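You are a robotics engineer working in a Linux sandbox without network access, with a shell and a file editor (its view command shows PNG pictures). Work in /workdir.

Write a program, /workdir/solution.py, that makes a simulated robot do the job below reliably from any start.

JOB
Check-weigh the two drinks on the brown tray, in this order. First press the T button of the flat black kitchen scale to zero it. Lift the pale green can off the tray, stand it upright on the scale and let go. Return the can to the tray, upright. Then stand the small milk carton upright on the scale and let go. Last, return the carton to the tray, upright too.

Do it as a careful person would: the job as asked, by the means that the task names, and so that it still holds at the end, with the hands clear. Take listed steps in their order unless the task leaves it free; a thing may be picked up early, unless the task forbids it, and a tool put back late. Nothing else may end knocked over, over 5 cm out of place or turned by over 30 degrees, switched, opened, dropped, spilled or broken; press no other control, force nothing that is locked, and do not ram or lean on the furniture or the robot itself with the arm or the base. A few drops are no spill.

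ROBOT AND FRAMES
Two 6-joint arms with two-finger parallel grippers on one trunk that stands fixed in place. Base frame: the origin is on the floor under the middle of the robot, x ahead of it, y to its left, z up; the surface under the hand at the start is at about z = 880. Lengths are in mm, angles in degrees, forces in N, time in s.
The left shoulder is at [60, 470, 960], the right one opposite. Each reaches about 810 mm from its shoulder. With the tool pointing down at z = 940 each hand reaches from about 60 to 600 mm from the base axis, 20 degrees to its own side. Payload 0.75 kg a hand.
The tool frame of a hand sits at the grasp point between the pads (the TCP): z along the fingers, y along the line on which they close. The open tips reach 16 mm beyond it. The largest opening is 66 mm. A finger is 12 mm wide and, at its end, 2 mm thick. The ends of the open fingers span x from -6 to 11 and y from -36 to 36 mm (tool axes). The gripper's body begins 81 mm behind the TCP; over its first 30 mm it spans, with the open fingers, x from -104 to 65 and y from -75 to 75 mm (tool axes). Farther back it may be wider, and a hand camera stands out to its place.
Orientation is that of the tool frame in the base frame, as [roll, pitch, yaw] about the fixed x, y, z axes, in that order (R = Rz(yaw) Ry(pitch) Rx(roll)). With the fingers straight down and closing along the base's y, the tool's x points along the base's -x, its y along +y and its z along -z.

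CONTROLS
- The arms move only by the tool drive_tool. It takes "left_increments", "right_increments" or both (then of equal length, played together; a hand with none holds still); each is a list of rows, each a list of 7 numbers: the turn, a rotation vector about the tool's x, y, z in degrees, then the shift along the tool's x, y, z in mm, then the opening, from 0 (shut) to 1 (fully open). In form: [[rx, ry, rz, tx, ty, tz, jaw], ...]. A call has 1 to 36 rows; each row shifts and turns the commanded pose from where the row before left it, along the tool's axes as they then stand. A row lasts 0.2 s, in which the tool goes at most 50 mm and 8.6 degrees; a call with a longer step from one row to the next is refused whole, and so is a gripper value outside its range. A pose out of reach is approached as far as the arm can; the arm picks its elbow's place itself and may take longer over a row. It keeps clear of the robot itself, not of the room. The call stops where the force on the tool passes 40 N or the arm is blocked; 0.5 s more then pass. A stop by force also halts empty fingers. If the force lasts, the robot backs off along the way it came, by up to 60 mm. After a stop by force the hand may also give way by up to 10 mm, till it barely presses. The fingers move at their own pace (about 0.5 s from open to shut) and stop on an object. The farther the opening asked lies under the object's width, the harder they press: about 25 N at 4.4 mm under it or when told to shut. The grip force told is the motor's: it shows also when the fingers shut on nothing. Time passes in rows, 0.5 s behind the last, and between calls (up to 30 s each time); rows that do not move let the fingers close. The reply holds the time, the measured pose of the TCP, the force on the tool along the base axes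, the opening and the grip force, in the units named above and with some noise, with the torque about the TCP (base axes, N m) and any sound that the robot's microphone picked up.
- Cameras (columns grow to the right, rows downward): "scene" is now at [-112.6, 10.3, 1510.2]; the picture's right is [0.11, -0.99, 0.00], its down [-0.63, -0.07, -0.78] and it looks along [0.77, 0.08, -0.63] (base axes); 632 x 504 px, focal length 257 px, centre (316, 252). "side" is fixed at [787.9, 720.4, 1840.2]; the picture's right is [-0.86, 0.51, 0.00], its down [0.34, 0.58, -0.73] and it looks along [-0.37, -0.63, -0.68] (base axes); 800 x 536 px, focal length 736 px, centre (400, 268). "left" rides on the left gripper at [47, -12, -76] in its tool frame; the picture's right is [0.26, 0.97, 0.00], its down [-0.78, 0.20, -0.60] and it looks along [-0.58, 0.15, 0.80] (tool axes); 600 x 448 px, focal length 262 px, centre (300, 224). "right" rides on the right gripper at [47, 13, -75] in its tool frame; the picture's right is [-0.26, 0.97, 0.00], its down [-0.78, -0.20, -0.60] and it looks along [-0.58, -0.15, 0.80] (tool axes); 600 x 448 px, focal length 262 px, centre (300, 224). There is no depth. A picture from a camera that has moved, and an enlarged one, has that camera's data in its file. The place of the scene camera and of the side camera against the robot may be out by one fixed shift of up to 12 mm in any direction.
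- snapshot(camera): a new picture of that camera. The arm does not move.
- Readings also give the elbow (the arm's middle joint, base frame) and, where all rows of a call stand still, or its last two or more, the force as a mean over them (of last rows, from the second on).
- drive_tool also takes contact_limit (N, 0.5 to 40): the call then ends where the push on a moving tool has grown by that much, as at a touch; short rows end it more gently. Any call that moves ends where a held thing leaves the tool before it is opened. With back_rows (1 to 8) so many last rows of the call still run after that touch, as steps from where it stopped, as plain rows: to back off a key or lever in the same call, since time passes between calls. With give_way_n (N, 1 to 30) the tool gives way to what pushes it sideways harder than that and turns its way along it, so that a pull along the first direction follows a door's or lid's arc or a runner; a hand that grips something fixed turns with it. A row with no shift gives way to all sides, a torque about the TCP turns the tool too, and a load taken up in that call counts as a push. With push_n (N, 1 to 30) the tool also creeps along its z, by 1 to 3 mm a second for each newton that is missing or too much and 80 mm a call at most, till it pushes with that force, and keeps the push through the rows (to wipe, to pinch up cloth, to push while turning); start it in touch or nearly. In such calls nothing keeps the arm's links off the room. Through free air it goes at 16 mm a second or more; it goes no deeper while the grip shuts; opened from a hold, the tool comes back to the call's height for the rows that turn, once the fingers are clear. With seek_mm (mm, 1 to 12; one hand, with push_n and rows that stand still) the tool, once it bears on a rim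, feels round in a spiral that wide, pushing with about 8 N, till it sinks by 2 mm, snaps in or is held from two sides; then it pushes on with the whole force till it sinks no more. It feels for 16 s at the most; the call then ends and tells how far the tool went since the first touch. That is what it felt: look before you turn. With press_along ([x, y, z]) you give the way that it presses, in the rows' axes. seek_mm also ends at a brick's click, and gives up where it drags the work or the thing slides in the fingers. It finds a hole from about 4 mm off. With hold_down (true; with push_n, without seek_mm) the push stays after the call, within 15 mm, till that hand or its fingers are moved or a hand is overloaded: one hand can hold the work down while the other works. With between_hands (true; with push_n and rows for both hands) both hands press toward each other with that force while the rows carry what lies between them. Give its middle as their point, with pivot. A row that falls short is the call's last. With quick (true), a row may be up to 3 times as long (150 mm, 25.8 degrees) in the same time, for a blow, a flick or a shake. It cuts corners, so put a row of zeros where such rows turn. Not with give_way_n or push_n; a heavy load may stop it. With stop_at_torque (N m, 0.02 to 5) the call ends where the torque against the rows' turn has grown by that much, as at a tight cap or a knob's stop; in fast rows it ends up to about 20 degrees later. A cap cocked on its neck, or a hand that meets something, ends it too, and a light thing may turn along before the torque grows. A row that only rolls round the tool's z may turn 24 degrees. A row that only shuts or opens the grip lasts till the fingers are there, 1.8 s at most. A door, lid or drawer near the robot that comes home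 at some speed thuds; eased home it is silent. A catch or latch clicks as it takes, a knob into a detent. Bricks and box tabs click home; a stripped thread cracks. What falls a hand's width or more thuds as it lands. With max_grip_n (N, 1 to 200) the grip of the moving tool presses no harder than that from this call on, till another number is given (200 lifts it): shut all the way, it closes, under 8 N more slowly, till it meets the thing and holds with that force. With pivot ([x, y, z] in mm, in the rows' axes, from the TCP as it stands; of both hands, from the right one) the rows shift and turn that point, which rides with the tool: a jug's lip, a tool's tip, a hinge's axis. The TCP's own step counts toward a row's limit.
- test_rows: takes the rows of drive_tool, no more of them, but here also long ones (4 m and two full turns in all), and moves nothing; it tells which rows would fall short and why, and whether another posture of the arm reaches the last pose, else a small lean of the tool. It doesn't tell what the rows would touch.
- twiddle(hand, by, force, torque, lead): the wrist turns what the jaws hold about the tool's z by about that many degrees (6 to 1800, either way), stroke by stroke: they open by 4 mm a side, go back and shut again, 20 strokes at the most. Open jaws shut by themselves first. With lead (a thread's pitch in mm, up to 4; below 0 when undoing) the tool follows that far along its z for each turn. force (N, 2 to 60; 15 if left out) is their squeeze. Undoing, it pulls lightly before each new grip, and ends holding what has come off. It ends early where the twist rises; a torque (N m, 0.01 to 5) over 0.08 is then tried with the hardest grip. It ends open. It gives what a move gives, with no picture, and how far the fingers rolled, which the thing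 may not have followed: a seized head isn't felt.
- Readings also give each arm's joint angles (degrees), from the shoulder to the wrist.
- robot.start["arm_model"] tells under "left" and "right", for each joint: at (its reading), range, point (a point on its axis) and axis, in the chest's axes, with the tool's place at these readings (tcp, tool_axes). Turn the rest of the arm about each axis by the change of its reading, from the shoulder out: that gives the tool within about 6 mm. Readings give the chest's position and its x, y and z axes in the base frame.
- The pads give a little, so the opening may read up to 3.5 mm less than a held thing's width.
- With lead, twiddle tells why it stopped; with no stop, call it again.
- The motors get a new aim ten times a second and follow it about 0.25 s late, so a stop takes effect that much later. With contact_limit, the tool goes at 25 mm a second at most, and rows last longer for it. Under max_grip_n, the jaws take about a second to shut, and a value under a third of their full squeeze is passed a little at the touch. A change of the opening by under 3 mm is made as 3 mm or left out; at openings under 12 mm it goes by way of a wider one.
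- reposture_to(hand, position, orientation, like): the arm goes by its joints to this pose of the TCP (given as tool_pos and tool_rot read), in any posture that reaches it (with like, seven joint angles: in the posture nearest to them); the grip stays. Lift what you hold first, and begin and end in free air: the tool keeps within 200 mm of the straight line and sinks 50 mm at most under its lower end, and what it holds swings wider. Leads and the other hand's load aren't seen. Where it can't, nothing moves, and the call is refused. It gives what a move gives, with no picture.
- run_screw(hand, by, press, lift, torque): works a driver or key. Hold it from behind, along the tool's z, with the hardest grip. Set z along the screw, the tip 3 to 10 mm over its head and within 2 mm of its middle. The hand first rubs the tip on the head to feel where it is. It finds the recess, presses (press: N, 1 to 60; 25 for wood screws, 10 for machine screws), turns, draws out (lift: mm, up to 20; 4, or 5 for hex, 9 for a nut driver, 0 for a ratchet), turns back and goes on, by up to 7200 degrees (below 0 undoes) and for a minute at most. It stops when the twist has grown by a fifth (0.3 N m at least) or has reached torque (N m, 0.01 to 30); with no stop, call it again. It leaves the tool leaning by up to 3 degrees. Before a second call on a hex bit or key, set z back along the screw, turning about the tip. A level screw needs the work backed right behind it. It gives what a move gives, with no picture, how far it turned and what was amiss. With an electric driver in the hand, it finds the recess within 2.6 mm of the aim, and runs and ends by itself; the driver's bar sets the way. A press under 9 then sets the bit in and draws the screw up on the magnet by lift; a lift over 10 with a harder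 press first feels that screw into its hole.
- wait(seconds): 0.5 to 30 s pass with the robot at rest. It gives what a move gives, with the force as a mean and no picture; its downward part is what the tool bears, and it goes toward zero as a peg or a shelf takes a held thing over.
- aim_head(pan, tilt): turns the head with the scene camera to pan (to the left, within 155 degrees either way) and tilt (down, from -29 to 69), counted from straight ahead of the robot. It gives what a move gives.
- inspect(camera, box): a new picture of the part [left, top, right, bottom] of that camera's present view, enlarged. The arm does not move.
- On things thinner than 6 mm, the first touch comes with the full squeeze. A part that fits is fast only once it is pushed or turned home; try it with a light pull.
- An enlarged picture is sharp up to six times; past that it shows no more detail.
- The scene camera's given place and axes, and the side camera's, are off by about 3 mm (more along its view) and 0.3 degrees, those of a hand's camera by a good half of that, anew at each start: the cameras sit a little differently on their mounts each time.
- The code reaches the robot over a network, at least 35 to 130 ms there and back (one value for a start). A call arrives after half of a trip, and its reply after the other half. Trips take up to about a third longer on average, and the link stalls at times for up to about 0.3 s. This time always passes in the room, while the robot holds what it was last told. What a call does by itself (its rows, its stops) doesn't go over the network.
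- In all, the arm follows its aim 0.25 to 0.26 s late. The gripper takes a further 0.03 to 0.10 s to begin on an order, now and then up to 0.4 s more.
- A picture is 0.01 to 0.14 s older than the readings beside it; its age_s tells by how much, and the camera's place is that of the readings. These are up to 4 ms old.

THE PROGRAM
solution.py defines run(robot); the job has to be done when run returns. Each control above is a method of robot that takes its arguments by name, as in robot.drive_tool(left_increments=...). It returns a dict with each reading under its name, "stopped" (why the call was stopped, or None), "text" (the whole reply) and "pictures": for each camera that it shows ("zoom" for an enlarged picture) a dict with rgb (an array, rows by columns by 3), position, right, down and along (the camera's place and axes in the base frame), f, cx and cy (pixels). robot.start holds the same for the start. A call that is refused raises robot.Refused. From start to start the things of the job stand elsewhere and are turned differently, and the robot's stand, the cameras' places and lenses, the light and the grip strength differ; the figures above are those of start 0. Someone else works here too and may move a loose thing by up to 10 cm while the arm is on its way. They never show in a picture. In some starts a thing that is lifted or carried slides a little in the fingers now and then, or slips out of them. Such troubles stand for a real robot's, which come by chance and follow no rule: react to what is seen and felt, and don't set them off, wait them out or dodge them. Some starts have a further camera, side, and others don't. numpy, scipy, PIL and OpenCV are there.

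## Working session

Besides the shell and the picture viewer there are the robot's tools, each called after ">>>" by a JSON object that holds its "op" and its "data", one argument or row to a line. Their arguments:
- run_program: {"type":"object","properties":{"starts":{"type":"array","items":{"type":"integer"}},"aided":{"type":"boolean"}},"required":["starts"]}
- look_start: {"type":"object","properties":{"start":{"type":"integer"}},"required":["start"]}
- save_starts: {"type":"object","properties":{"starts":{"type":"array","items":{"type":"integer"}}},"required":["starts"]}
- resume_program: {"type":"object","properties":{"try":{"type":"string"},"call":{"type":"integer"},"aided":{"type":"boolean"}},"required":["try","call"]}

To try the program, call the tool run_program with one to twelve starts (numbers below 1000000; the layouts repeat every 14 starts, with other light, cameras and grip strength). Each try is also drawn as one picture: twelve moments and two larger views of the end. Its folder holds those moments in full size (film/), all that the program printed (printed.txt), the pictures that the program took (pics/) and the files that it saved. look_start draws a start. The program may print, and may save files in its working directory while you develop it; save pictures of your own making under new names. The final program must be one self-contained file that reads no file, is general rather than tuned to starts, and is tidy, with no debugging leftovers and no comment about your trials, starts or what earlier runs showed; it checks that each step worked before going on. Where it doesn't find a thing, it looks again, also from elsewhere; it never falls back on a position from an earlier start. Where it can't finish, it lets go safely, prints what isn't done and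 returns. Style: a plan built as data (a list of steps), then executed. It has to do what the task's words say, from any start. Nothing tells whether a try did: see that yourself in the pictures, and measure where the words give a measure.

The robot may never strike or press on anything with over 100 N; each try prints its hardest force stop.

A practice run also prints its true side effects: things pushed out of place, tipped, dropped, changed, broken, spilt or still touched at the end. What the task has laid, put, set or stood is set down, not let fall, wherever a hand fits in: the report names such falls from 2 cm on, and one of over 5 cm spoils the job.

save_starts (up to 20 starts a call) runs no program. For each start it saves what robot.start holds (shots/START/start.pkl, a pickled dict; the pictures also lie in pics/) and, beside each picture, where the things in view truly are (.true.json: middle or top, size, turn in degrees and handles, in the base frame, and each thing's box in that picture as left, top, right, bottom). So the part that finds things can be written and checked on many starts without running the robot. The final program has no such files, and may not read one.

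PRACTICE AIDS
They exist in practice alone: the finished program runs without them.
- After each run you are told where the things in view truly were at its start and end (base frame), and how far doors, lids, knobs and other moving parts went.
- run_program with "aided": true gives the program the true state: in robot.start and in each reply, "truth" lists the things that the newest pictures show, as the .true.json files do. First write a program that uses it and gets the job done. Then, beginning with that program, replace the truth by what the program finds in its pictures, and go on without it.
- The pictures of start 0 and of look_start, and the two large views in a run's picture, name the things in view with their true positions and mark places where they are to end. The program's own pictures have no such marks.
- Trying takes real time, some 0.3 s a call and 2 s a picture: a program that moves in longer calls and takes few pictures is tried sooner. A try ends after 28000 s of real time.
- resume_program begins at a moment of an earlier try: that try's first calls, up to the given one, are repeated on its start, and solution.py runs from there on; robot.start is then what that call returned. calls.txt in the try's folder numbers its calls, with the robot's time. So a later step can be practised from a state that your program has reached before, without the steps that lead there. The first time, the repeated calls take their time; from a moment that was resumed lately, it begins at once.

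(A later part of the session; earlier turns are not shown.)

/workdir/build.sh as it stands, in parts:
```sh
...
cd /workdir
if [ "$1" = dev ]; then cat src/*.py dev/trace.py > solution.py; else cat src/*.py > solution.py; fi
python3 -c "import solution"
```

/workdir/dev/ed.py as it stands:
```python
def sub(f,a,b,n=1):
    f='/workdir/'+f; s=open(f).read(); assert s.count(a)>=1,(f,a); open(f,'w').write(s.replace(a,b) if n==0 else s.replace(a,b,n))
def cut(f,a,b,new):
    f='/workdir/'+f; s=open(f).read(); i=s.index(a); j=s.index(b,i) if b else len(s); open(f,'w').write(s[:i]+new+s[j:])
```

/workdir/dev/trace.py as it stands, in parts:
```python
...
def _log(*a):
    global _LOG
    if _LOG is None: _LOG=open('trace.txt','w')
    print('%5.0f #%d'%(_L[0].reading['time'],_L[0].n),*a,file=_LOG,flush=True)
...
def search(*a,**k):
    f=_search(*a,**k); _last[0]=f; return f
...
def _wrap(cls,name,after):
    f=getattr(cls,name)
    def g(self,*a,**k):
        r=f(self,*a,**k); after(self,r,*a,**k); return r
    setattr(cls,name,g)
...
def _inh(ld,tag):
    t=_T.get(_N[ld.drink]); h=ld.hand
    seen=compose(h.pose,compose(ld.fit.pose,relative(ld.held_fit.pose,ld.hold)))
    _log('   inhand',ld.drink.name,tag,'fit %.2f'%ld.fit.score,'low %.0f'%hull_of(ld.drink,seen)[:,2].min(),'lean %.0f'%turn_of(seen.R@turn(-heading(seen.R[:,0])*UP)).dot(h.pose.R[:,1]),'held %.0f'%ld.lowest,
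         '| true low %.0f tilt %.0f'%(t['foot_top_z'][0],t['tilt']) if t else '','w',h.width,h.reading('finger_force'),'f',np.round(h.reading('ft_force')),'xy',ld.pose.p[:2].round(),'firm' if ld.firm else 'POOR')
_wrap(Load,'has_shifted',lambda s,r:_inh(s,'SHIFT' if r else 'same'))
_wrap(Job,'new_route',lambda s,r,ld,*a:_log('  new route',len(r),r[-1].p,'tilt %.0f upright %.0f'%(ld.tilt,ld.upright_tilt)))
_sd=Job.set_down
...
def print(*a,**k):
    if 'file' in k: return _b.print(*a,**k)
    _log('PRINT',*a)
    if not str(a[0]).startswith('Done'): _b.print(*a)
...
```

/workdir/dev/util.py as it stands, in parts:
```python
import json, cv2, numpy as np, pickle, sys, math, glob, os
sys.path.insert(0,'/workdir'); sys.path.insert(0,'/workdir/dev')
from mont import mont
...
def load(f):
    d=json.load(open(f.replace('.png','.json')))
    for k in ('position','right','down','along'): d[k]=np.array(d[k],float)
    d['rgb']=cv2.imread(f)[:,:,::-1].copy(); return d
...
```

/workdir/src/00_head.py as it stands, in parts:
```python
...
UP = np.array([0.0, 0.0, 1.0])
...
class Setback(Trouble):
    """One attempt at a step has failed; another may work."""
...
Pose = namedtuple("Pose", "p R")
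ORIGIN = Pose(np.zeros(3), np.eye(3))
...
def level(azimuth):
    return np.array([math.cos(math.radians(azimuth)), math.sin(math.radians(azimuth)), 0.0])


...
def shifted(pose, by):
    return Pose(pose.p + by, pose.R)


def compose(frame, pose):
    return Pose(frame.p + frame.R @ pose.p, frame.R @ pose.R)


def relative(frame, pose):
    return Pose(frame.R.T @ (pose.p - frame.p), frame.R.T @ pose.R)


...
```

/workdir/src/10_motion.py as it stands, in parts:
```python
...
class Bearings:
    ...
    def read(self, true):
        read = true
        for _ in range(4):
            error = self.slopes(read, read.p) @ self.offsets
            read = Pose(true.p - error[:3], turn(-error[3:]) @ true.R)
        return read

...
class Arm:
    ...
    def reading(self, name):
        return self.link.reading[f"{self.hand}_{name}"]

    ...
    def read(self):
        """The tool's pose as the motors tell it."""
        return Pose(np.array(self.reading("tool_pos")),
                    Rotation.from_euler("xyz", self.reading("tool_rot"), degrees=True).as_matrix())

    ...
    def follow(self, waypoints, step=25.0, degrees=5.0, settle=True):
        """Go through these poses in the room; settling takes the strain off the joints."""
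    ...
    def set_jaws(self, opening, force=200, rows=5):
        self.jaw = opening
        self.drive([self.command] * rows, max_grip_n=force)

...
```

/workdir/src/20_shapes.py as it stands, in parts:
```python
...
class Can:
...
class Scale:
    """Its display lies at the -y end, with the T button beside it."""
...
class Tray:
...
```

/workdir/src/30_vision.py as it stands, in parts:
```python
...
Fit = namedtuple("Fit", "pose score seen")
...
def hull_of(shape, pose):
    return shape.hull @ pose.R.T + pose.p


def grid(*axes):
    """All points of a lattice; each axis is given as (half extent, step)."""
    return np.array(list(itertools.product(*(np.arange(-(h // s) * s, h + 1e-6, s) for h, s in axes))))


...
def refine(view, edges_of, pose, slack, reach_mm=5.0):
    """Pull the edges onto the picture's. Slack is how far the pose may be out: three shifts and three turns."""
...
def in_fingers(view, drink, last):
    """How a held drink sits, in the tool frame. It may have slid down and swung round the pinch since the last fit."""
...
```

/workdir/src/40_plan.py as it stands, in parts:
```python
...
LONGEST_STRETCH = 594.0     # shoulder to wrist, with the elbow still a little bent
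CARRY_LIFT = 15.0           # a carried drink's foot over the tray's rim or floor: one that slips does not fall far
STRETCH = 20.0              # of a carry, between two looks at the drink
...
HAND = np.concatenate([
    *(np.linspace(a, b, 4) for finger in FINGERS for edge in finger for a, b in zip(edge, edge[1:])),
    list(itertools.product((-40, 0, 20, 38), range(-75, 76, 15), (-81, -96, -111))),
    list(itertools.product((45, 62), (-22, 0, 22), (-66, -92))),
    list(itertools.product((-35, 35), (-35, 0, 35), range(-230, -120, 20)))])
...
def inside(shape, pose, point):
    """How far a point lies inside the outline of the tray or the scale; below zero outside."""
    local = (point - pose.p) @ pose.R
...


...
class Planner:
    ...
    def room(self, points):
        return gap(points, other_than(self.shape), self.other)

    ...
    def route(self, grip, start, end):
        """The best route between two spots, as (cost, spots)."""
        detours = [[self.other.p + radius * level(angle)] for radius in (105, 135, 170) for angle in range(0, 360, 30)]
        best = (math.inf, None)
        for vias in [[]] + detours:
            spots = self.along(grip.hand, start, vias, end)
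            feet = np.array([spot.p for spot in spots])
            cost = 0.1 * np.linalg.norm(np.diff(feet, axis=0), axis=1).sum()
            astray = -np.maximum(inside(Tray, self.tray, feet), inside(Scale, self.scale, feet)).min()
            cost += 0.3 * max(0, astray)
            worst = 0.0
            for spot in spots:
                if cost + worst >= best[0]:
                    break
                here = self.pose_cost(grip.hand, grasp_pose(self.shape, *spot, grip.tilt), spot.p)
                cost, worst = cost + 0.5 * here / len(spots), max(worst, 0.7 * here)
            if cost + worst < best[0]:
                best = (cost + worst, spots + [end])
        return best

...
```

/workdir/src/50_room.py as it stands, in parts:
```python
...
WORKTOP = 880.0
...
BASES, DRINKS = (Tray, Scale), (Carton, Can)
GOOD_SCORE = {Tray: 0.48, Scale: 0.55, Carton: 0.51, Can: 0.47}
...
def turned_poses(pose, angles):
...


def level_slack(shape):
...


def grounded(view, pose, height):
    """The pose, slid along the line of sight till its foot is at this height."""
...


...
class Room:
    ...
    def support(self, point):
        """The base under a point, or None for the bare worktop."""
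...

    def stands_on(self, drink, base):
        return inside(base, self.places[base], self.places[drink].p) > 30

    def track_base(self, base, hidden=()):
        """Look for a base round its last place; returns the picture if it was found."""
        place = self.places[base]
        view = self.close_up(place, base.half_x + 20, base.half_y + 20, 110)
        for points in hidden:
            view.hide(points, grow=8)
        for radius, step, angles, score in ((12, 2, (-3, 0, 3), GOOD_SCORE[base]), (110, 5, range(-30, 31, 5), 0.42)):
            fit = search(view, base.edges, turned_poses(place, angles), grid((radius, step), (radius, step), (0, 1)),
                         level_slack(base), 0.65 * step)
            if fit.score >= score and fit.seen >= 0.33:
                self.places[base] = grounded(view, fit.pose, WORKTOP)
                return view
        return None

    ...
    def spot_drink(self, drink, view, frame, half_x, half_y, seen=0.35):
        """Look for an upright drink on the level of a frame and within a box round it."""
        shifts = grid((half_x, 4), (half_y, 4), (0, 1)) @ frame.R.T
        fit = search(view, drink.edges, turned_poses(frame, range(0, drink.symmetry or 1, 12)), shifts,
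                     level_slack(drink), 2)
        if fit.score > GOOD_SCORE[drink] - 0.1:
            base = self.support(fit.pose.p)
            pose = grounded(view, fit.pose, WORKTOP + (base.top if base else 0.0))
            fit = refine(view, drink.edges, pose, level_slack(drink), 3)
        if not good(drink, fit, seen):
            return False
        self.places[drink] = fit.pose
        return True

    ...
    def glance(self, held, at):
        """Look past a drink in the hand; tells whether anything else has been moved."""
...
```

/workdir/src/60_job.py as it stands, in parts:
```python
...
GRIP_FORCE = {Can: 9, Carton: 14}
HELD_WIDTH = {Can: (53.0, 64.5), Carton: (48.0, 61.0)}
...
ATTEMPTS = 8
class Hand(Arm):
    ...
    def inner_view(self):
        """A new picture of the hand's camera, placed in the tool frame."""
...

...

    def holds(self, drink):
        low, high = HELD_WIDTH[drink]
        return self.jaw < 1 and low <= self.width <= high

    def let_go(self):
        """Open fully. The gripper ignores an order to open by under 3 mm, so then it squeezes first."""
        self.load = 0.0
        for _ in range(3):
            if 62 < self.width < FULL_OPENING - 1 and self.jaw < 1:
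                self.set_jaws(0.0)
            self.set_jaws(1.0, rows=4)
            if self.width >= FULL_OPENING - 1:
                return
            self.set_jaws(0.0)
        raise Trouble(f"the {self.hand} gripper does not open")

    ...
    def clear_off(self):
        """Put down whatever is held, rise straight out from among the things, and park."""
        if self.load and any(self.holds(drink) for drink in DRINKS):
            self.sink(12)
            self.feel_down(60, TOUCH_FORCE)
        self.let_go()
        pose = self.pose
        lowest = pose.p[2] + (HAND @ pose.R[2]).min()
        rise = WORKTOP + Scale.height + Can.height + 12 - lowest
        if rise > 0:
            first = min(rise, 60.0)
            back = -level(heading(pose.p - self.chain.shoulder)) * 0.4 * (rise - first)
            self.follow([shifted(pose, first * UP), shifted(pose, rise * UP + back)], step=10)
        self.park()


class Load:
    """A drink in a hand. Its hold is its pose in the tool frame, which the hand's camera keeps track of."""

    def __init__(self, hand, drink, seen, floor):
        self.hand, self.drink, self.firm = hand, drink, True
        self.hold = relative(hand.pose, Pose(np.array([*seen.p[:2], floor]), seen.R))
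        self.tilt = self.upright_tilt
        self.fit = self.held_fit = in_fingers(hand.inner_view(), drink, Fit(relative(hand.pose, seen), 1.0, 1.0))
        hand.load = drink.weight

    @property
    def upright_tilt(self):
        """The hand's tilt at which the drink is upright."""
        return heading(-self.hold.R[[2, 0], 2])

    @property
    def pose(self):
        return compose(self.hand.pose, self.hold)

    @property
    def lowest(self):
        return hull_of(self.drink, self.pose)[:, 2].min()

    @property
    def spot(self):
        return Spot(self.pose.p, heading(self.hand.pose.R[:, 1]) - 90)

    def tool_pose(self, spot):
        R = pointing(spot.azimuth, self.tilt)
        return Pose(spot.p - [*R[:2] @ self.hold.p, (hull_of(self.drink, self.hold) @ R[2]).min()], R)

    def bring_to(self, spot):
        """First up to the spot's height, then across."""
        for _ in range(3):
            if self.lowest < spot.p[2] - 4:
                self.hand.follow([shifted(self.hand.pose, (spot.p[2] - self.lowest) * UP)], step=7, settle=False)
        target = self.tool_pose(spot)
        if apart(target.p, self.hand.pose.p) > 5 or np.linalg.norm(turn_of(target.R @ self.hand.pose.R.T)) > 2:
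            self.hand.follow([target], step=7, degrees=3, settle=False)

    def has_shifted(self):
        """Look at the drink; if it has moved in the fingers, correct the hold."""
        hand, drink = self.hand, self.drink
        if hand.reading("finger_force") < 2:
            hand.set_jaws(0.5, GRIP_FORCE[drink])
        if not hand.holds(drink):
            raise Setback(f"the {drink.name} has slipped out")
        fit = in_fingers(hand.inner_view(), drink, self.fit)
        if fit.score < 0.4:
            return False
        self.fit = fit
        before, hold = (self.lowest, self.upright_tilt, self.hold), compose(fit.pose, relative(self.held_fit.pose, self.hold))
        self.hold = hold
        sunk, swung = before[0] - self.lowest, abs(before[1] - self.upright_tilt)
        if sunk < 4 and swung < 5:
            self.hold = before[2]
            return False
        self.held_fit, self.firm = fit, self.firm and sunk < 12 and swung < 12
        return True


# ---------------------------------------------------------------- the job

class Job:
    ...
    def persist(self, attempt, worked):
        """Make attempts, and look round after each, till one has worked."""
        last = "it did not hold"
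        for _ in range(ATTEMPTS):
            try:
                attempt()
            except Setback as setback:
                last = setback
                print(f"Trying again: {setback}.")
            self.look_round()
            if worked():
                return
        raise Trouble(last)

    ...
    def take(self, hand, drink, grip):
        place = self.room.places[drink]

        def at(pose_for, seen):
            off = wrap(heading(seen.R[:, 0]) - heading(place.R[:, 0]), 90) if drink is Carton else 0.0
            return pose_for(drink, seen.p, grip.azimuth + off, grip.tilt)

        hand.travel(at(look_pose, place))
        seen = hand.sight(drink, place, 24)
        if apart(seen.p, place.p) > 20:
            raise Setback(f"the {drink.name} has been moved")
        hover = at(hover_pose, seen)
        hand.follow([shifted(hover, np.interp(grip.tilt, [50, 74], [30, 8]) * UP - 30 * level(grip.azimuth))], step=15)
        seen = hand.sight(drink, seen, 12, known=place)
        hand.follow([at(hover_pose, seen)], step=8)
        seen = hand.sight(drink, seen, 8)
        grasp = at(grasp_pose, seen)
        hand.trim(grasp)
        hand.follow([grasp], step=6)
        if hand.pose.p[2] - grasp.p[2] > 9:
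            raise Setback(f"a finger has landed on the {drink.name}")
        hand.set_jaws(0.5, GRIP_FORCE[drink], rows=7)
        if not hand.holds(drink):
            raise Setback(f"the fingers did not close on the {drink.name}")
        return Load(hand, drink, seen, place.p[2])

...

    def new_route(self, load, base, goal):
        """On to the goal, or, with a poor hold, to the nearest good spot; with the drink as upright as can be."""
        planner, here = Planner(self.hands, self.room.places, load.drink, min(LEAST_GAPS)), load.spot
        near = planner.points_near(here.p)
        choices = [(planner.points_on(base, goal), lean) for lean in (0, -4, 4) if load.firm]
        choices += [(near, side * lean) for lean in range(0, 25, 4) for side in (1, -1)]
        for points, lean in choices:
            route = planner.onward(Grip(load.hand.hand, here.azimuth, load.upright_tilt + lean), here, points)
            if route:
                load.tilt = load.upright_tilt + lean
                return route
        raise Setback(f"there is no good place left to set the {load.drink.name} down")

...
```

```bash
cd /workdir && cat > /tmp/e2.py <<'EOF'
import sys; sys.path.insert(0,'/workdir/dev')
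from ed import *
cut('src/60_job.py','class Load:','    @property\n    def upright_tilt','''class Load:
    """A drink in a hand. Its hold is its pose in the tool frame, which the hand's camera keeps track of."""

    def __init__(self, hand, drink, seen, floor):
        self.hand, self.drink = hand, drink
        self.hold = relative(hand.pose, Pose(np.array([*seen.p[:2], floor]), seen.R))
        self.tilt = self.upright_tilt
        self.pinch_height = np.interp(self.tilt, *drink.pinch_heights)
        self.fit = in_fingers(hand.inner_view(), drink, Fit(relative(hand.pose, seen), 1.0, 1.0))
        self.bias = relative(self.fit.pose, self.hold)

''')
cut('src/60_job.py','    @property\n    def pose(self):\n        return compose(self.hand.pose, self.hold)','    @property\n    def spot','''    @property
    def firm(self):
        """Whether the fingers still pinch it about where they should."""
        return ([0, 0, self.drink.pinch_depth] - self.hold.p) @ self.hold.R[:, 2] < self.pinch_height + 12

    @property
    def pose(self):
        return compose(self.hand.pose, self.hold)

    @property
    def lowest(self):
        return min(hull_of(self.drink, self.pose), key=lambda point: point[2])

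''')
sub('src/60_job.py','''            if self.lowest < spot.p[2] - 4:
                self.hand.follow([shifted(self.hand.pose, (spot.p[2] - self.lowest) * UP)], step=7, settle=False)
''','''            short = spot.p[2] - self.lowest[2]
            if short > 3.5:
                self.hand.follow([shifted(self.hand.pose, short * UP)], step=7, settle=False)
''')
cut('src/60_job.py','    def has_shifted','# ---------------------------------------------------------------- the job','''    def seen_hold(self):
        """The hold as a new picture shows it, or None if the drink cannot be made out."""
        fit = in_fingers(self.hand.inner_view(), self.drink, self.fit)
        if fit.score < 0.4:
            return None
        self.fit = fit
        return compose(fit.pose, self.bias)

    def has_shifted(self):
        """Look at the drink; if it has moved in the fingers, correct the hold."""
        if not self.hand.pinches:
            self.hand.set_jaws(0.5, GRIP_FORCE[self.drink])
        hold = self.seen_hold() or self.hold
        moves = (hull_of(self.drink, hold) - hull_of(self.drink, self.hold)) @ self.hand.pose.R[2]
        if self.hand.pinches and moves.min() > -4 and hold.R[:, 2] @ self.hold.R[:, 2] > math.cos(math.radians(5)):
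            return False
        self.hold = hold
        return True

    def regrip(self):
        """Take it afresh where it has come to rest, upright or leaning on an edge."""
        hand = self.hand
        hand.let_go()
        self.hold = self.seen_hold()
        if not self.hold:
            raise Setback(f"the {self.drink.name} has slipped out")
        pinch = self.hold.p + self.pinch_height * self.hold.R[:, 2]
        way = hand.pose.R @ (pinch - [1, 0, self.drink.pinch_depth])
        way[2] = max(way[2], WORKTOP + Tray.height + 4 - hand.lowest)
        before = self.pose
        hand.follow([shifted(hand.pose, way * [1, 1, 0]), shifted(hand.pose, way)], step=4)
        hand.grip(self.drink)
        self.hold = relative(hand.pose, before)
        self.fit = Fit(compose(self.hold, relative(self.bias, ORIGIN)), 1.0, 1.0)
        self.hold = self.seen_hold() or self.hold


''')
cut('src/60_job.py','    def holds(self','    def let_go','''    @property
    def lowest(self):
        return self.pose.p[2] + (HAND @ self.pose.R[2]).min()

    @property
    def pinches(self):
        return self.jaw < 1 and self.width > 40 and self.reading("finger_force") > 2

    def grip(self, drink):
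        self.set_jaws(0.5, GRIP_FORCE[drink], rows=7)
        low, high = HELD_WIDTH[drink]
        if not low <= self.width <= high:
            raise Setback(f"the fingers did not close on the {drink.name}")
        self.load = drink.weight

''')
sub('src/60_job.py','if self.load and any(self.holds(drink) for drink in DRINKS):','if self.load and self.pinches:')
sub('src/60_job.py','''        lowest = pose.p[2] + (HAND @ pose.R[2]).min()
        rise = WORKTOP + Scale.height + Can.height + 12 - lowest''','''        rise = WORKTOP + Scale.height + Can.height + 12 - self.lowest''')
cut('src/60_job.py','''        hand.set_jaws(0.5, GRIP_FORCE[drink], rows=7)
        if not hand.holds''','        return Load(','''        hand.grip(drink)
''')
cut('src/60_job.py','        for _ in range(ATTEMPTS):\n            if self.goes_well','    def new_route','''        for _ in range(2 * ATTEMPTS):
            if self.goes_well(load, route[:-1]):
                return route[-1]
            # A can that leans on an edge topples once it is let go; a carton stays, and may slide off a high grip.
            rests = load.lowest[2] < self.room.level(load.lowest) + 5
            if not load.hand.pinches or rests and load.drink is Carton:
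                load.regrip()
            route = self.new_route(load, base, compose(self.room.places[base], goal).p)
        raise Setback(f"the {load.drink.name} could not be carried")

    def goes_well(self, load, spots):
        """Carry from spot to spot till the drink shifts, the arm is stopped or something else has been moved."""
        for number, spot in enumerate(spots):
            try:
                load.bring_to(spot)
            except Setback:
                load.has_shifted()
                return False
            if load.has_shifted() or number in (0, len(spots) - 1) and self.room.glance(load.drink, load.pose):
                return False
        return True

''')
sub('src/50_room.py','''    def stands_on(self''','''    def level(self, point):
        """Height of the surface under a point."""
        base = self.support(point)
        return WORKTOP + (base.top if base else 0.0)

    def stands_on(self''')
sub('src/50_room.py','''            base = self.support(fit.pose.p)
            pose = grounded(view, fit.pose, WORKTOP + (base.top if base else 0.0))
''','''            pose = grounded(view, fit.pose, self.level(fit.pose.p))
''')
cut('src/50_room.py','        for radius, step, angles, score in','            if fit.score >= score','''        stayed = refine(view, base.edges, place, level_slack(base), 3)
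        for radius, step, angles, score in ((30, 3, (-3, 0, 3), GOOD_SCORE[base]), (110, 5, range(-30, 31, 5), 0.42)):
            fit = search(view, base.edges, turned_poses(place, angles), grid((radius, step), (radius, step), (0, 1)),
                         level_slack(base), 0.65 * step)
            if stayed.score > fit.score - 0.05:
                fit = stayed
''')
sub('src/40_plan.py','CARRY_LIFT = 15.0 ','CARRY_LIFT = 13.0 ')
sub('src/40_plan.py','''            astray = -np.maximum(inside(Tray, self.tray, feet), inside(Scale, self.scale, feet)).min()
            cost += 0.3 * max(0, astray)
''','''            depths = np.maximum(inside(Tray, self.tray, feet), inside(Scale, self.scale, feet))
            cost += 0.3 * max(0, -depths.min()) + 2 * np.sum(np.abs(depths) < self.shape.radius)    # few edges below
''')
cut('dev/trace.py','    seen=compose(h.pose','    _log(\'   inhand','''    seen=compose(h.pose,compose(ld.fit.pose,ld.bias))
''')
sub('dev/trace.py',"'held %.0f'%ld.lowest,","'held %.0f'%ld.lowest[2],")
sub('dev/trace.py',"_wrap(Job,'new_route'","_wrap(Load,'regrip',lambda s,r:_inh(s,'REGRIP'))\n_wrap(Job,'new_route'")
EOF
python3 /tmp/e2.py && ./build.sh dev && python3 dev/t19.py none 1 2>&1 | tail -16
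```

```text
0 none None Dr48 Dr48 Dl48 Dl48  1s
1 none None Dr62 Dr55 Dl48 Dl48  2s
2 none None Dr62 Dr55 Dl62 Dl62  2s
3 none None Dr48 Dr48 Dl55 Dl55  1s
4 none None Dr62 Dr55 Dl48 Dl48  2s
5 none None Dr55 Dr48 Dl55 Dl55  2s
6 none None Dl74 Dr55 Dl62 Dl62  2s
7 none None Dr40 Dr40 Dl62 Dr40  1s
8 none None Dl55 Dl55 Dl48 Dl48  1s
9 none None Dr48 Dr48 Dl62 Dr40  1s
10 none None Dl48 Dl48 Dl40 Dl40  1s
11 none None Dr62 Dr55 Dl48 Dl48  1s
12 none None Dl74 Dr55 Dl62 Dl62  2s
13 none None Dr40 Dr40 Rl48Dr40 Dr48  3s
14 Counter({'D': 56, 'r': 26, 'R': 1}) max t 3.2175545692443848
```

>>> {"op": "run_program", "data": {
  "starts": [82,103,104,110,111,112,113,114,115,116,117,118],
  "aided": true
}}

```text
start 82: the program ran to its end; ended at 563 s after 427 calls; force stops 0; side effects: none; picture: runs/022_start82/film.png
truly, at the start (base frame, mm): kitchen scale tare button middle [557.0, -240.0, 899.0], slid to -0.0 (shut 0.0, open 2.0); empty soda can middle [530.0, 120.0, 945.0], turned -90.0 degrees; kitchen scale middle [472.0, -184.0, 889.0], turned 24.0 degrees; mess tray middle [530.0, 170.0, 890.0], turned 0.0 degrees; chocolate milk carton middle [530.0, 250.0, 933.0], turned -90.0 degrees; orange middle [404.0, -685.0, 918.0], turned -39.0 degrees; orange middle [406.0, -782.0, 920.0], turned -171.0 degrees; orange middle [416.0, -610.0, 921.0], turned -101.0 degrees; orange middle [385.0, -854.0, 919.0], turned 124.0 degrees; orange middle [501.0, -708.0, 919.0], turned 135.0 degrees; orange crate middle [490.0, -770.0, 935.0], turned -94.0 degrees; orange middle [490.0, -628.0, 919.0], turned -52.0 degrees; orange middle [503.0, -780.0, 920.0], turned 53.0 degrees; orange middle [490.0, -865.0, 920.0], turned -141.0 degrees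; orange middle [390.0, -941.0, 921.0], turned -107.0 degrees; orange middle [592.0, -617.0, 921.0], turned 125.0 degrees
truly, at the end (base frame, mm): kitchen scale tare button middle [557.0, -240.0, 899.0], slid to -0.0 (shut 0.0, open 2.0); empty soda can middle [446.0, 109.0, 945.0], turned -87.0 degrees; kitchen scale middle [472.0, -184.0, 889.0], turned 24.0 degrees; mess tray middle [530.0, 170.0, 890.0], turned 0.0 degrees; chocolate milk carton middle [413.0, 235.0, 933.0], turned -84.0 degrees; orange middle [416.0, -610.0, 921.0], turned -101.0 degrees; orange middle [404.0, -685.0, 918.0], turned -39.0 degrees; orange middle [490.0, -628.0, 919.0], turned -52.0 degrees
truly, parts that move: kitchen scale tare button slides from 0 (shut) to 2 (open) mm: -0 at the start, -0 to 2 on the way, -0 at the end; third island back left drawer slides from 0 (shut) to 260 (open) mm: 0 at the start, 0 to 0 on the way, 0 at the end; bread bin lid turns from 0 (shut) to 78 (open) degrees: -0 at the start, -0 to -0 on the way, -0 at the end

start 103: the program ran to its end; ended at 432 s after 325 calls; force stops 0; side effects: none; picture: runs/022_start103/film.png
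truly, at the start (base frame, mm): kitchen scale tare button middle [357.0, -57.0, 899.0], slid to -0.0 (shut 0.0, open 2.0); empty soda can middle [480.0, 70.0, 945.0], turned -90.0 degrees; kitchen scale middle [413.0, -142.0, 889.0], turned -179.0 degrees; mess tray middle [480.0, 120.0, 890.0], turned 0.0 degrees; chocolate milk carton middle [480.0, 200.0, 933.0], turned -90.0 degrees
truly, at the end (base frame, mm): kitchen scale tare button middle [357.0, -57.0, 899.0], slid to -0.0 (shut 0.0, open 2.0); empty soda can middle [469.0, 57.0, 945.0], turned -105.0 degrees; kitchen scale middle [413.0, -142.0, 889.0], turned -179.0 degrees; mess tray middle [480.0, 120.0, 890.0], turned 0.0 degrees; chocolate milk carton middle [481.0, 183.0, 933.0], turned -98.0 degrees; orange middle [366.0, -660.0, 921.0], turned -101.0 degrees; orange middle [440.0, -678.0, 919.0], turned -52.0 degrees
truly, parts that move: kitchen scale tare button slides from 0 (shut) to 2 (open) mm: -0 at the start, -0 to 2 on the way, -0 at the end; salad spinner crank turns from 0 (shut) to 360 (open) degrees: 0 at the start, 0 to 0 on the way, 0 at the end

start 104: the program ran to its end; ended at 468 s after 367 calls; force stops 0; side effects: none; picture: runs/022_start104/film.png
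truly, at the start (base frame, mm): kitchen scale tare button middle [386.0, -205.0, 899.0], slid to -0.0 (shut 0.0, open 2.0); empty soda can middle [530.0, 120.0, 945.0], turned -90.0 degrees; kitchen scale middle [483.0, -172.0, 889.0], turned -104.0 degrees; mess tray middle [530.0, 170.0, 890.0], turned 0.0 degrees; chocolate milk carton middle [530.0, 250.0, 933.0], turned -90.0 degrees
truly, at the end (base frame, mm): kitchen scale tare button middle [387.0, -205.0, 899.0], slid to -0.0 (shut 0.0, open 2.0); empty soda can middle [446.0, 102.0, 945.0], turned -77.0 degrees; kitchen scale middle [483.0, -172.0, 889.0], turned -104.0 degrees; mess tray middle [530.0, 170.0, 890.0], turned 0.0 degrees; chocolate milk carton middle [442.0, 236.0, 933.0], turned -84.0 degrees; orange middle [416.0, -610.0, 921.0], turned -101.0 degrees; orange middle [404.0, -685.0, 918.0], turned -39.0 degrees; orange middle [490.0, -628.0, 919.0], turned -52.0 degrees
truly, parts that move: kitchen scale tare button slides from 0 (shut) to 2 (open) mm: -0 at the start, -0 to 2 on the way, -0 at the end; third island back left drawer slides from 0 (shut) to 260 (open) mm: 0 at the start, 0 to 0 on the way, 0 at the end; bread bin lid turns from 0 (shut) to 78 (open) degrees: -0 at the start, -0 to -0 on the way, -0 at the end

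start 110: the program ran to its end; ended at 528 s after 401 calls; force stops 0; side effects: none; picture: runs/022_start110/film.png
truly, at the start (base frame, mm): kitchen scale tare button middle [557.0, -240.0, 899.0], slid to -0.0 (shut 0.0, open 2.0); empty soda can middle [530.0, 120.0, 945.0], turned -90.0 degrees; kitchen scale middle [472.0, -184.0, 889.0], turned 24.0 degrees; mess tray middle [530.0, 170.0, 890.0], turned 0.0 degrees; chocolate milk carton middle [530.0, 250.0, 933.0], turned -90.0 degrees; orange middle [404.0, -685.0, 918.0], turned -39.0 degrees; orange middle [406.0, -782.0, 920.0], turned -171.0 degrees; orange middle [416.0, -609.0, 921.0], turned -101.0 degrees; orange middle [386.0, -854.0, 919.0], turned 124.0 degrees; orange middle [501.0, -708.0, 919.0], turned 135.0 degrees; orange crate middle [490.0, -770.0, 935.0], turned -94.0 degrees; orange middle [490.0, -628.0, 919.0], turned -52.0 degrees; orange middle [503.0, -780.0, 920.0], turned 53.0 degrees; orange middle [490.0, -865.0, 920.0], turned -141.0 degrees; orange middle [390.0, -940.0, 921.0], turned -107.0 degrees; orange middle [593.0, -617.0, 921.0], turned 125.0 degrees
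truly, at the end (base frame, mm): kitchen scale tare button middle [557.0, -240.0, 899.0], slid to -0.0 (shut 0.0, open 2.0); empty soda can middle [642.0, 229.0, 945.0], turned -62.0 degrees; kitchen scale middle [472.0, -184.0, 889.0], turned 24.0 degrees; mess tray middle [530.0, 170.0, 890.0], turned 0.0 degrees; chocolate milk carton middle [413.0, 106.0, 933.0], turned -122.0 degrees; orange middle [416.0, -609.0, 921.0], turned -101.0 degrees; orange middle [404.0, -685.0, 918.0], turned -39.0 degrees; orange middle [490.0, -628.0, 919.0], turned -52.0 degrees
truly, parts that move: kitchen scale tare button slides from 0 (shut) to 2 (open) mm: -0 at the start, -0 to 2 on the way, -0 at the end; third island back left drawer slides from 0 (shut) to 260 (open) mm: 0 at the start, 0 to 0 on the way, 0 at the end; bread bin lid turns from 0 (shut) to 78 (open) degrees: -0 at the start, -0 to -0 on the way, -0 at the end; scale platter slides from -1 (shut) to 16 (open) mm: -0 at the start, -0 to -0 on the way, -0 at the end

start 111: the program ran to its end; ended at 499 s after 377 calls; force stops 0; side effects: none; picture: runs/022_start111/film.png
truly, at the start (base frame, mm): kitchen scale tare button middle [340.0, -243.0, 899.0], slid to -0.0 (shut 0.0, open 2.0); empty soda can middle [480.0, 20.0, 945.0], turned -90.0 degrees; kitchen scale middle [442.0, -252.0, 889.0], turned -128.0 degrees; mess tray middle [480.0, 70.0, 890.0], turned 0.0 degrees; chocolate milk carton middle [480.0, 150.0, 933.0], turned -90.0 degrees
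truly, at the end (base frame, mm): kitchen scale tare button middle [340.0, -243.0, 899.0], slid to -0.0 (shut 0.0, open 2.0); empty soda can middle [479.0, 22.0, 945.0], turned -90.0 degrees; kitchen scale middle [442.0, -252.0, 889.0], turned -128.0 degrees; mess tray middle [480.0, 70.0, 890.0], turned 0.0 degrees; chocolate milk carton middle [389.0, 122.0, 933.0], turned -145.0 degrees; salad spinner crank middle [284.0, 700.0, 947.0], turned to 0.0 degrees (shut 0.0, open 360.0); orange middle [366.0, -710.0, 921.0], turned -101.0 degrees
truly, parts that move: kitchen scale tare button slides from 0 (shut) to 2 (open) mm: -0 at the start, -0 to 2 on the way, -0 at the end; salad spinner crank turns from 0 (shut) to 360 (open) degrees: 0 at the start, 0 to 0 on the way, 0 at the end; third island back left drawer slides from 0 (shut) to 260 (open) mm: 0 at the start, 0 to 0 on the way, 0 at the end; bread bin lid turns from 0 (shut) to 78 (open) degrees: -0 at the start, -0 to -0 on the way, -0 at the end

start 112: the program ran to its end; ended at 438 s after 345 calls; force stops 0; side effects: none; picture: runs/022_start112/film.png
truly, at the start (base frame, mm): kitchen scale tare button middle [359.0, -286.0, 899.0], slid to -0.0 (shut 0.0, open 2.0); empty soda can middle [480.0, 70.0, 945.0], turned -90.0 degrees; kitchen scale middle [375.0, -185.0, 889.0], turned -42.0 degrees; mess tray middle [480.0, 120.0, 890.0], turned 0.0 degrees; chocolate milk carton middle [480.0, 200.0, 933.0], turned -90.0 degrees
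truly, at the end (base frame, mm): kitchen scale tare button middle [359.0, -286.0, 899.0], slid to -0.0 (shut 0.0, open 2.0); empty soda can middle [468.0, 58.0, 945.0], turned -105.0 degrees; kitchen scale middle [375.0, -185.0, 889.0], turned -42.0 degrees; mess tray middle [480.0, 120.0, 890.0], turned 0.0 degrees; chocolate milk carton middle [467.0, 188.0, 933.0], turned -87.0 degrees; orange middle [366.0, -659.0, 921.0], turned -101.0 degrees; orange middle [440.0, -678.0, 919.0], turned -52.0 degrees; orange middle [354.0, -735.0, 918.0], turned -39.0 degrees
truly, parts that move: kitchen scale tare button slides from 0 (shut) to 2 (open) mm: -0 at the start, -0 to 2 on the way, -0 at the end; salad spinner crank turns from 0 (shut) to 360 (open) degrees: 0 at the start, 0 to 0 on the way, 0 at the end; third island back left drawer slides from 0 (shut) to 260 (open) mm: 0 at the start, 0 to 0 on the way, 0 at the end

start 113: the program ran to its end; ended at 457 s after 345 calls; force stops 0; side effects: none; picture: runs/022_start113/film.png
truly, at the start (base frame, mm): kitchen scale tare button middle [436.0, -251.0, 899.0], slid to -0.0 (shut 0.0, open 2.0); empty soda can middle [480.0, 120.0, 945.0], turned -90.0 degrees; kitchen scale middle [374.0, -170.0, 889.0], turned 5.0 degrees; mess tray middle [480.0, 170.0, 890.0], turned 0.0 degrees; chocolate milk carton middle [480.0, 250.0, 933.0], turned -90.0 degrees
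truly, at the end (base frame, mm): kitchen scale tare button middle [436.0, -251.0, 899.0], slid to -0.0 (shut 0.0, open 2.0); empty soda can middle [484.0, 101.0, 945.0], turned -91.0 degrees; kitchen scale middle [374.0, -170.0, 889.0], turned 5.0 degrees; mess tray middle [480.0, 170.0, 890.0], turned 0.0 degrees; chocolate milk carton middle [486.0, 229.0, 933.0], turned -93.0 degrees; orange middle [366.0, -609.0, 921.0], turned -101.0 degrees; orange middle [354.0, -685.0, 918.0], turned -39.0 degrees; orange middle [440.0, -628.0, 919.0], turned -52.0 degrees
truly, parts that move: kitchen scale tare button slides from 0 (shut) to 2 (open) mm: -0 at the start, -0 to 2 on the way, -0 at the end; third island back left drawer slides from 0 (shut) to 260 (open) mm: 0 at the start, 0 to 0 on the way, 0 at the end; bread bin lid turns from 0 (shut) to 78 (open) degrees: -0 at the start, -0 to -0 on the way, -0 at the end

start 114: the program ran to its end; ended at 677 s after 509 calls; force stops 0; side effects: none; picture: runs/022_start114/film.png
truly, at the start (base frame, mm): kitchen scale tare button middle [543.0, -273.0, 899.0], slid to -0.0 (shut 0.0, open 2.0); empty soda can middle [480.0, 120.0, 945.0], turned -90.0 degrees; kitchen scale middle [477.0, -195.0, 889.0], turned 8.0 degrees; mess tray middle [480.0, 170.0, 890.0], turned 0.0 degrees; chocolate milk carton middle [480.0, 250.0, 933.0], turned -90.0 degrees; orange middle [354.0, -685.0, 918.0], turned -39.0 degrees; orange middle [356.0, -782.0, 920.0], turned -171.0 degrees; orange middle [366.0, -610.0, 921.0], turned -101.0 degrees; orange middle [451.0, -708.0, 919.0], turned 135.0 degrees; orange crate middle [440.0, -770.0, 935.0], turned -94.0 degrees; orange middle [335.0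, -854.0, 919.0], turned 124.0 degrees; orange middle [453.0, -780.0, 920.0], turned 53.0 degrees; orange middle [440.0, -628.0, 919.0], turned -52.0 degrees; orange middle [440.0, -865.0, 920.0], turned -141.0 degrees; orange middle [340.0, -941.0, 921.0], turned -107.0 degrees; orange middle [542.0, -617.0, 921.0], turned 125.0 degrees
truly, at the end (base frame, mm): kitchen scale tare button middle [543.0, -273.0, 899.0], slid to -0.0 (shut 0.0, open 2.0); empty soda can middle [448.0, 105.0, 945.0], turned -137.0 degrees; kitchen scale middle [477.0, -195.0, 889.0], turned 8.0 degrees; mess tray middle [480.0, 170.0, 890.0], turned 0.0 degrees; chocolate milk carton middle [360.0, 173.0, 933.0], turned -128.0 degrees; orange middle [366.0, -610.0, 921.0], turned -101.0 degrees; orange middle [354.0, -685.0, 918.0], turned -39.0 degrees; orange middle [440.0, -628.0, 919.0], turned -52.0 degrees
truly, parts that move: kitchen scale tare button slides from 0 (shut) to 2 (open) mm: -0 at the start, -0 to 2 on the way, -0 at the end; third island back left drawer slides from 0 (shut) to 260 (open) mm: 0 at the start, 0 to 0 on the way, 0 at the end; bread bin lid turns from 0 (shut) to 78 (open) degrees: -0 at the start, -0 to -0 on the way, -0 at the end

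start 115: the program ran to its end; ended at 428 s after 315 calls; force stops 0; side effects: none; picture: runs/022_start115/film.png
truly, at the start (base frame, mm): kitchen scale tare button middle [463.0, -124.0, 899.0], slid to -0.0 (shut 0.0, open 2.0); empty soda can middle [480.0, 20.0, 945.0], turned -90.0 degrees; kitchen scale middle [384.0, -189.0, 889.0], turned 97.0 degrees; mess tray middle [480.0, 70.0, 890.0], turned 0.0 degrees; chocolate milk carton middle [480.0, 150.0, 933.0], turned -90.0 degrees
truly, at the end (base frame, mm): kitchen scale tare button middle [463.0, -124.0, 899.0], slid to -0.0 (shut 0.0, open 2.0); empty soda can middle [482.0, 20.0, 945.0], turned -89.0 degrees; kitchen scale middle [384.0, -189.0, 889.0], turned 97.0 degrees; mess tray middle [480.0, 70.0, 890.0], turned 0.0 degrees; chocolate milk carton middle [468.0, 136.0, 933.0], turned -91.0 degrees; salad spinner crank middle [284.0, 700.0, 947.0], turned to 0.0 degrees (shut 0.0, open 360.0); orange middle [366.0, -710.0, 921.0], turned -101.0 degrees
truly, parts that move: kitchen scale tare button slides from 0 (shut) to 2 (open) mm: -0 at the start, -0 to 2 on the way, -0 at the end; salad spinner crank turns from 0 (shut) to 360 (open) degrees: 0 at the start, 0 to 0 on the way, 0 at the end

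start 116: the program ran to its end; ended at 456 s after 345 calls; force stops 0; side effects: none; picture: runs/022_start116/film.png
truly, at the start (base frame, mm): kitchen scale tare button middle [345.0, -69.0, 899.0], slid to -0.0 (shut 0.0, open 2.0); empty soda can middle [480.0, 120.0, 945.0], turned -90.0 degrees; kitchen scale middle [392.0, -160.0, 889.0], turned 175.0 degrees; mess tray middle [480.0, 170.0, 890.0], turned 0.0 degrees; chocolate milk carton middle [480.0, 250.0, 933.0], turned -90.0 degrees
truly, at the end (base frame, mm): kitchen scale tare button middle [345.0, -69.0, 899.0], slid to -0.0 (shut 0.0, open 2.0); empty soda can middle [449.0, 108.0, 945.0], turned -103.0 degrees; kitchen scale middle [392.0, -160.0, 889.0], turned 175.0 degrees; mess tray middle [480.0, 170.0, 890.0], turned 0.0 degrees; chocolate milk carton middle [420.0, 236.0, 933.0], turned -84.0 degrees; orange middle [366.0, -610.0, 921.0], turned -101.0 degrees; orange middle [440.0, -628.0, 919.0], turned -52.0 degrees; orange middle [354.0, -685.0, 918.0], turned -39.0 degrees
truly, parts that move: kitchen scale tare button slides from 0 (shut) to 2 (open) mm: -0 at the start, -0 to 2 on the way, -0 at the end; third island back left drawer slides from 0 (shut) to 260 (open) mm: 0 at the start, 0 to 0 on the way, 0 at the end

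start 117: the program ran to its end; ended at 478 s after 345 calls; force stops 0; side effects: none; picture: runs/022_start117/film.png
truly, at the start (base frame, mm): kitchen scale tare button middle [357.0, -57.0, 899.0], slid to -0.0 (shut 0.0, open 2.0); empty soda can middle [480.0, 70.0, 945.0], turned -90.0 degrees; kitchen scale middle [413.0, -142.0, 889.0], turned -179.0 degrees; mess tray middle [480.0, 120.0, 890.0], turned 0.0 degrees; chocolate milk carton middle [480.0, 200.0, 933.0], turned -90.0 degrees
truly, at the end (base frame, mm): kitchen scale tare button middle [408.0, -97.0, 899.0], slid to -0.0 (shut 0.0, open 2.0); empty soda can middle [467.0, 59.0, 945.0], turned -103.0 degrees; kitchen scale middle [465.0, -181.0, 889.0], turned -178.0 degrees; mess tray middle [480.0, 120.0, 890.0], turned 0.0 degrees; chocolate milk carton middle [370.0, 120.0, 933.0], turned -130.0 degrees; orange middle [366.0, -660.0, 921.0], turned -101.0 degrees; salad spinner crank middle [284.0, 750.0, 947.0], turned to 0.0 degrees (shut 0.0, open 360.0); orange middle [440.0, -678.0, 919.0], turned -52.0 degrees; orange middle [354.0, -735.0, 918.0], turned -39.0 degrees
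truly, parts that move: kitchen scale tare button slides from 0 (shut) to 2 (open) mm: -0 at the start, -0 to 2 on the way, -0 at the end; salad spinner crank turns from 0 (shut) to 360 (open) degrees: 0 at the start, 0 to 0 on the way, 0 at the end; bread bin lid turns from 0 (shut) to 78 (open) degrees: -0 at the start, -0 to -0 on the way, -0 at the end
Trying again: the right hand does not see the scale where it was.

start 118: the program ran to its end; ended at 510 s after 390 calls; force stops 0; side effects: none; picture: runs/022_start118/film.png
truly, at the start (base frame, mm): kitchen scale tare button middle [386.0, -205.0, 899.0], slid to -0.0 (shut 0.0, open 2.0); empty soda can middle [530.0, 120.0, 945.0], turned -90.0 degrees; kitchen scale middle [483.0, -172.0, 889.0], turned -104.0 degrees; mess tray middle [530.0, 170.0, 890.0], turned 0.0 degrees; chocolate milk carton middle [530.0, 250.0, 933.0], turned -90.0 degrees
truly, at the end (base frame, mm): kitchen scale tare button middle [387.0, -205.0, 899.0], slid to -0.0 (shut 0.0, open 2.0); empty soda can middle [447.0, 107.0, 945.0], turned -92.0 degrees; kitchen scale middle [483.0, -172.0, 889.0], turned -104.0 degrees; mess tray middle [530.0, 170.0, 890.0], turned 0.0 degrees; chocolate milk carton middle [414.0, 231.0, 933.0], turned -86.0 degrees; orange middle [416.0, -610.0, 921.0], turned -101.0 degrees; orange middle [404.0, -685.0, 918.0], turned -39.0 degrees; orange middle [490.0, -628.0, 919.0], turned -52.0 degrees
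truly, parts that move: kitchen scale tare button slides from 0 (shut) to 2 (open) mm: -0 at the start, -0 to 2 on the way, -0 at the end; third island back left drawer slides from 0 (shut) to 260 (open) mm: 0 at the start, 0 to 0 on the way, 0 at the end; bread bin lid turns from 0 (shut) to 78 (open) degrees: -0 at the start, -0 to -0 on the way, -0 at the end
Trying again: the left hand does not see the carton where it was.
```

```bash
cd /workdir; cat > dev/summ.py <<'EOF'
import sys,re,glob
for d in sys.argv[1:]:
    L=open(d+'/trace.txt').read().split('\n'); out=[]; sc={}; tz=None; k=0; lows=[]; t0=0
    for l in L:
        m=re.search(r'take (\w+) (\w)\w+ az (\S+) (\d+)',l)
        if m: out.append(f'\n   {m[1]} {m[2]}{m[3]}/{m[4]}'); k=0
        m=re.search(r'sight \w+ (\w+) (\S+) (\S+) vs',l)
        if m and 'FAIL' not in l: sc.setdefault(m[1],[]).append(float(m[2]))
        m=re.search(r'jaws \w+ 0.5 \d+ -> (\S+) \S+ at (\[.*?\])',l)
        if m and k==0: out.append(f' w{m[1]}')
        m=re.search(r'inhand \w+ (\w+) fit (\S+) low (\S+) lean (\S+) held \S+ (?:\| true low (\d+) tilt (\d+))? *w (\S+) (\S+)',l)
        if m:
            k+=1; sc.setdefault('in',[]).append(float(m[2]))
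            if m[1]=='grasp': t0=float(l.split()[0])
            if m[1] in('SHIFT','REGRIP'): out.append(f' [{m[1]} k{k} t{float(l.split()[0])-t0:.0f} low {m[3]}/{m[5]} lean {m[4]}/{m[6]} w{m[7]}{" POOR" if "POOR" in l else ""}]')
        m=re.search(r'set down (\[.*?\]) az (\S+) tcp z (\S+) width (\S+)',l)
        if m: out.append(f' -> k{k}'); tz=float(m[3]); n=0
        m=re.search(r'sink z (\S+)',l)
        if m: z=float(m[1]); n=globals().get('n',0)+1
        if 'jaws' in l and '1.0 200' in l and tz: out.append(f' touch {z-tz:+.0f}/{n}'); tz=None
        if 'glance True' in l: out.append(' MOVED')
        if 'INJECT' in l: out.append(' INJ')
        if ('!!' in l and 'heard: click' not in l and 'so far' not in l) or 'FAIL' in l or ('PRINT' in l and 'Done' not in l): out.append('\n      *** '+l[:130])
    print(d[5:],L[-2][:10],{k:min(v) for k,v in sc.items()},'clicks',sum('heard: click' in l for l in L),''.join(out))
EOF
python3 dev/summ.py runs/022_*
```

```text
022_start103   432 #325 {'carton': 0.55, 'scale': 0.72, 'can': 0.63, 'in': 0.52} clicks 1 
   can r51/55 w58.4 -> k15 touch +1/5
   can r16/48 w59.2 -> k15 touch -7/7
   carton l0/48 w56.7 -> k24 touch +4/4
   carton l-48/48 w56.9 -> k23 touch -2/5
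022_start104   468 #367 {'carton': 0.58, 'scale': 0.66, 'can': 0.61, 'in': 0.51} clicks 1 
   can l2/74 w57.3 [SHIFT k2 t3 low 893/896 lean -3/2 w56.9] -> k18 touch -3/6
   can r1/55 w58.9 -> k16 touch -0/8
   carton l1/62 w56.8 -> k35 touch -1/3
   carton l-46/62 w56.8 [SHIFT k6 t13 low 906/905 lean 4/1 w56.8] -> k31 touch +7/2
022_start110   528 #401 {'carton': 0.6, 'scale': 0.73, 'can': 0.64, 'in': 0.5} clicks 1 
   can l2/74 w57.4 -> k18 touch -5/9
   can r1/55 w57.7 -> k17 touch -1/9
   carton l1/62 w56.7 -> k35 touch -1/7
   can l-43/40 w60.2 -> k14 touch -1/5
   carton r45/40 w56.7 -> k16 touch -1/3
022_start111   498 #377 {'carton': 0.6, 'scale': 0.69, 'can': 0.61, 'in': 0.55} clicks 1 
   can r48/48 w59.1 -> k17 touch +0/6
   can r3/48 w58.9 [SHIFT k11 t26 low 913/913 lean -4/0 w58.9] [SHIFT k14 t33 low 911/910 lean 3/4 w58.9] -> k19 touch -1/4
   carton l1/48 w56.8 -> k14 touch -1/5
   carton r58/40 w56.8 -> k16 touch +1/5
   carton r4/48 w56.8 -> k23 touch -2/7
022_start112   438 #345 {'carton': 0.57, 'scale': 0.69, 'can': 0.6, 'in': 0.5} clicks 1 
   can r52/55 w58.5 -> k19 touch -0/6
   can r18/48 w59.4 -> k19 touch -3/6
   carton l1/55 w56.7 -> k25 touch -2/6
   carton l-52/55 w56.7 -> k25 touch +2/4
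022_start113   456 #345 {'carton': 0.6, 'scale': 0.74, 'can': 0.62, 'in': 0.54} clicks 1 
   can l-0/55 w58.9 -> k17 touch +0/6
   can l-63/55 w58.9 -> k17 touch -4/7
   carton l1/48 w57.1 [SHIFT k17 t37 low 906/908 lean 2/1 w56.8] -> k27 touch +1/2
   carton l-51/48 w57.1 -> k26 touch +0/6
022_start114   677 #509 {'carton': 0.61, 'scale': 0.73, 'can': 0.59, 'in': 0.47} clicks 1 
   can r66/74 w57.0 [SHIFT k8 t21 low 917/910 lean 16/3 w55.8] [SHIFT k16 t41 low 923/903 lean 28/7 w55.8] -> k20 touch +16/1
   can l-34/40 w59.7 -> k11 touch -1/5
   can r61/48 w59.3 -> k18 touch +0/5
   can r71/55 w58.0 -> k18 touch -0/6
   carton l1/62 w56.8 -> k30 touch +5/5
   carton r44/40 w56.8 -> k5 touch -0/4
   carton r44/48 w56.8 -> k24 touch -0/7
022_start115   428 #315 {'carton': 0.56, 'scale': 0.7, 'can': 0.61, 'in': 0.53} clicks 1 
   can r37/48 w59.4 -> k14 touch +0/5
   can r17/48 w58.9 -> k14 touch +0/6
   carton l1/55 w56.8 -> k23 touch +0/7
   carton l-52/55 w56.8 -> k22 touch -0/5
022_start116   456 #345 {'carton': 0.57, 'scale': 0.7, 'can': 0.57, 'in': 0.49} clicks 1 
   can l-1/62 w58.6 [SHIFT k11 t27 low 913/911 lean 4/2 w57.4] [SHIFT k18 t42 low 910/909 lean -6/6 w57.4] -> k21 touch +1/6
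   can r4/55 w57.7 -> k16 touch +1/2
   carton l0/55 w56.7 -> k28 touch +1/4
   carton l-49/55 w56.7 -> k25 touch -0/4
022_start117   478 #345 {'carton': 0.6, 'scale': 0.64, 'can': 0.63, 'in': 0.56} clicks 1 
      ***    65 #41   sight FAIL scale 0.18 0.29 true [ 465. -181.  880.] yaw -178 tilt 0
      ***    65 #41 PRINT Trying again: the right hand does not see the scale where it was.
   can r52/55 w58.8 -> k17 touch -3/7
   can r9/48 w59.1 -> k16 touch -1/4
   carton l1/62 w56.7 -> k29 touch +2/6
   carton r45/40 w56.7 -> k20 touch -1/6
022_start118   510 #390 {'carton': 0.54, 'scale': 0.59, 'can': 0.56, 'in': 0.42} clicks 1 
      ***    21 #14   sight FAIL carton 0.51 0.79 true [530. 250. 884.] yaw -90 tilt 0
      ***    21 #14 PRINT Trying again: the left hand does not see the carton where it was.
   can l3/74 w57.3 -> k17 touch -8/10
   can r15/55 w57.6 -> k16 touch -0/4
   carton l1/62 w56.7 [SHIFT k20 t40 low 907/907 lean 3/1 w56.7] -> k37 touch +2/4
   carton l-44/62 w56.7 [SHIFT k5 t13 low 908/908 lean 2/2 w56.7] [SHIFT k7 t19 low 898/898 lean 3/3 w56.7 POOR] [REGRIP k8 t27 low 897/898 lean -1/0 w56.7] -> k32
022_start82   562 #427 {'carton': 0.54, 'scale': 0.73, 'can': 0.53, 'in': 0.54} clicks 1 
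   can l3/48 w59.8 -> k8 touch -10/9
   can r45/55 w58.2 -> k17 touch +0/6
   can r-4/55 w58.0 -> k18 touch -0/7
   carton l1/62 w56.8 -> k34 touch -2/5
   carton l-45/62 w56.8 [SHIFT k14 t29 low 905/905 lean 5/2 w56.8] [SHIFT k29 t67 low 904/902 lean -1/1 w56.8] -> k32 touch +2/2
```

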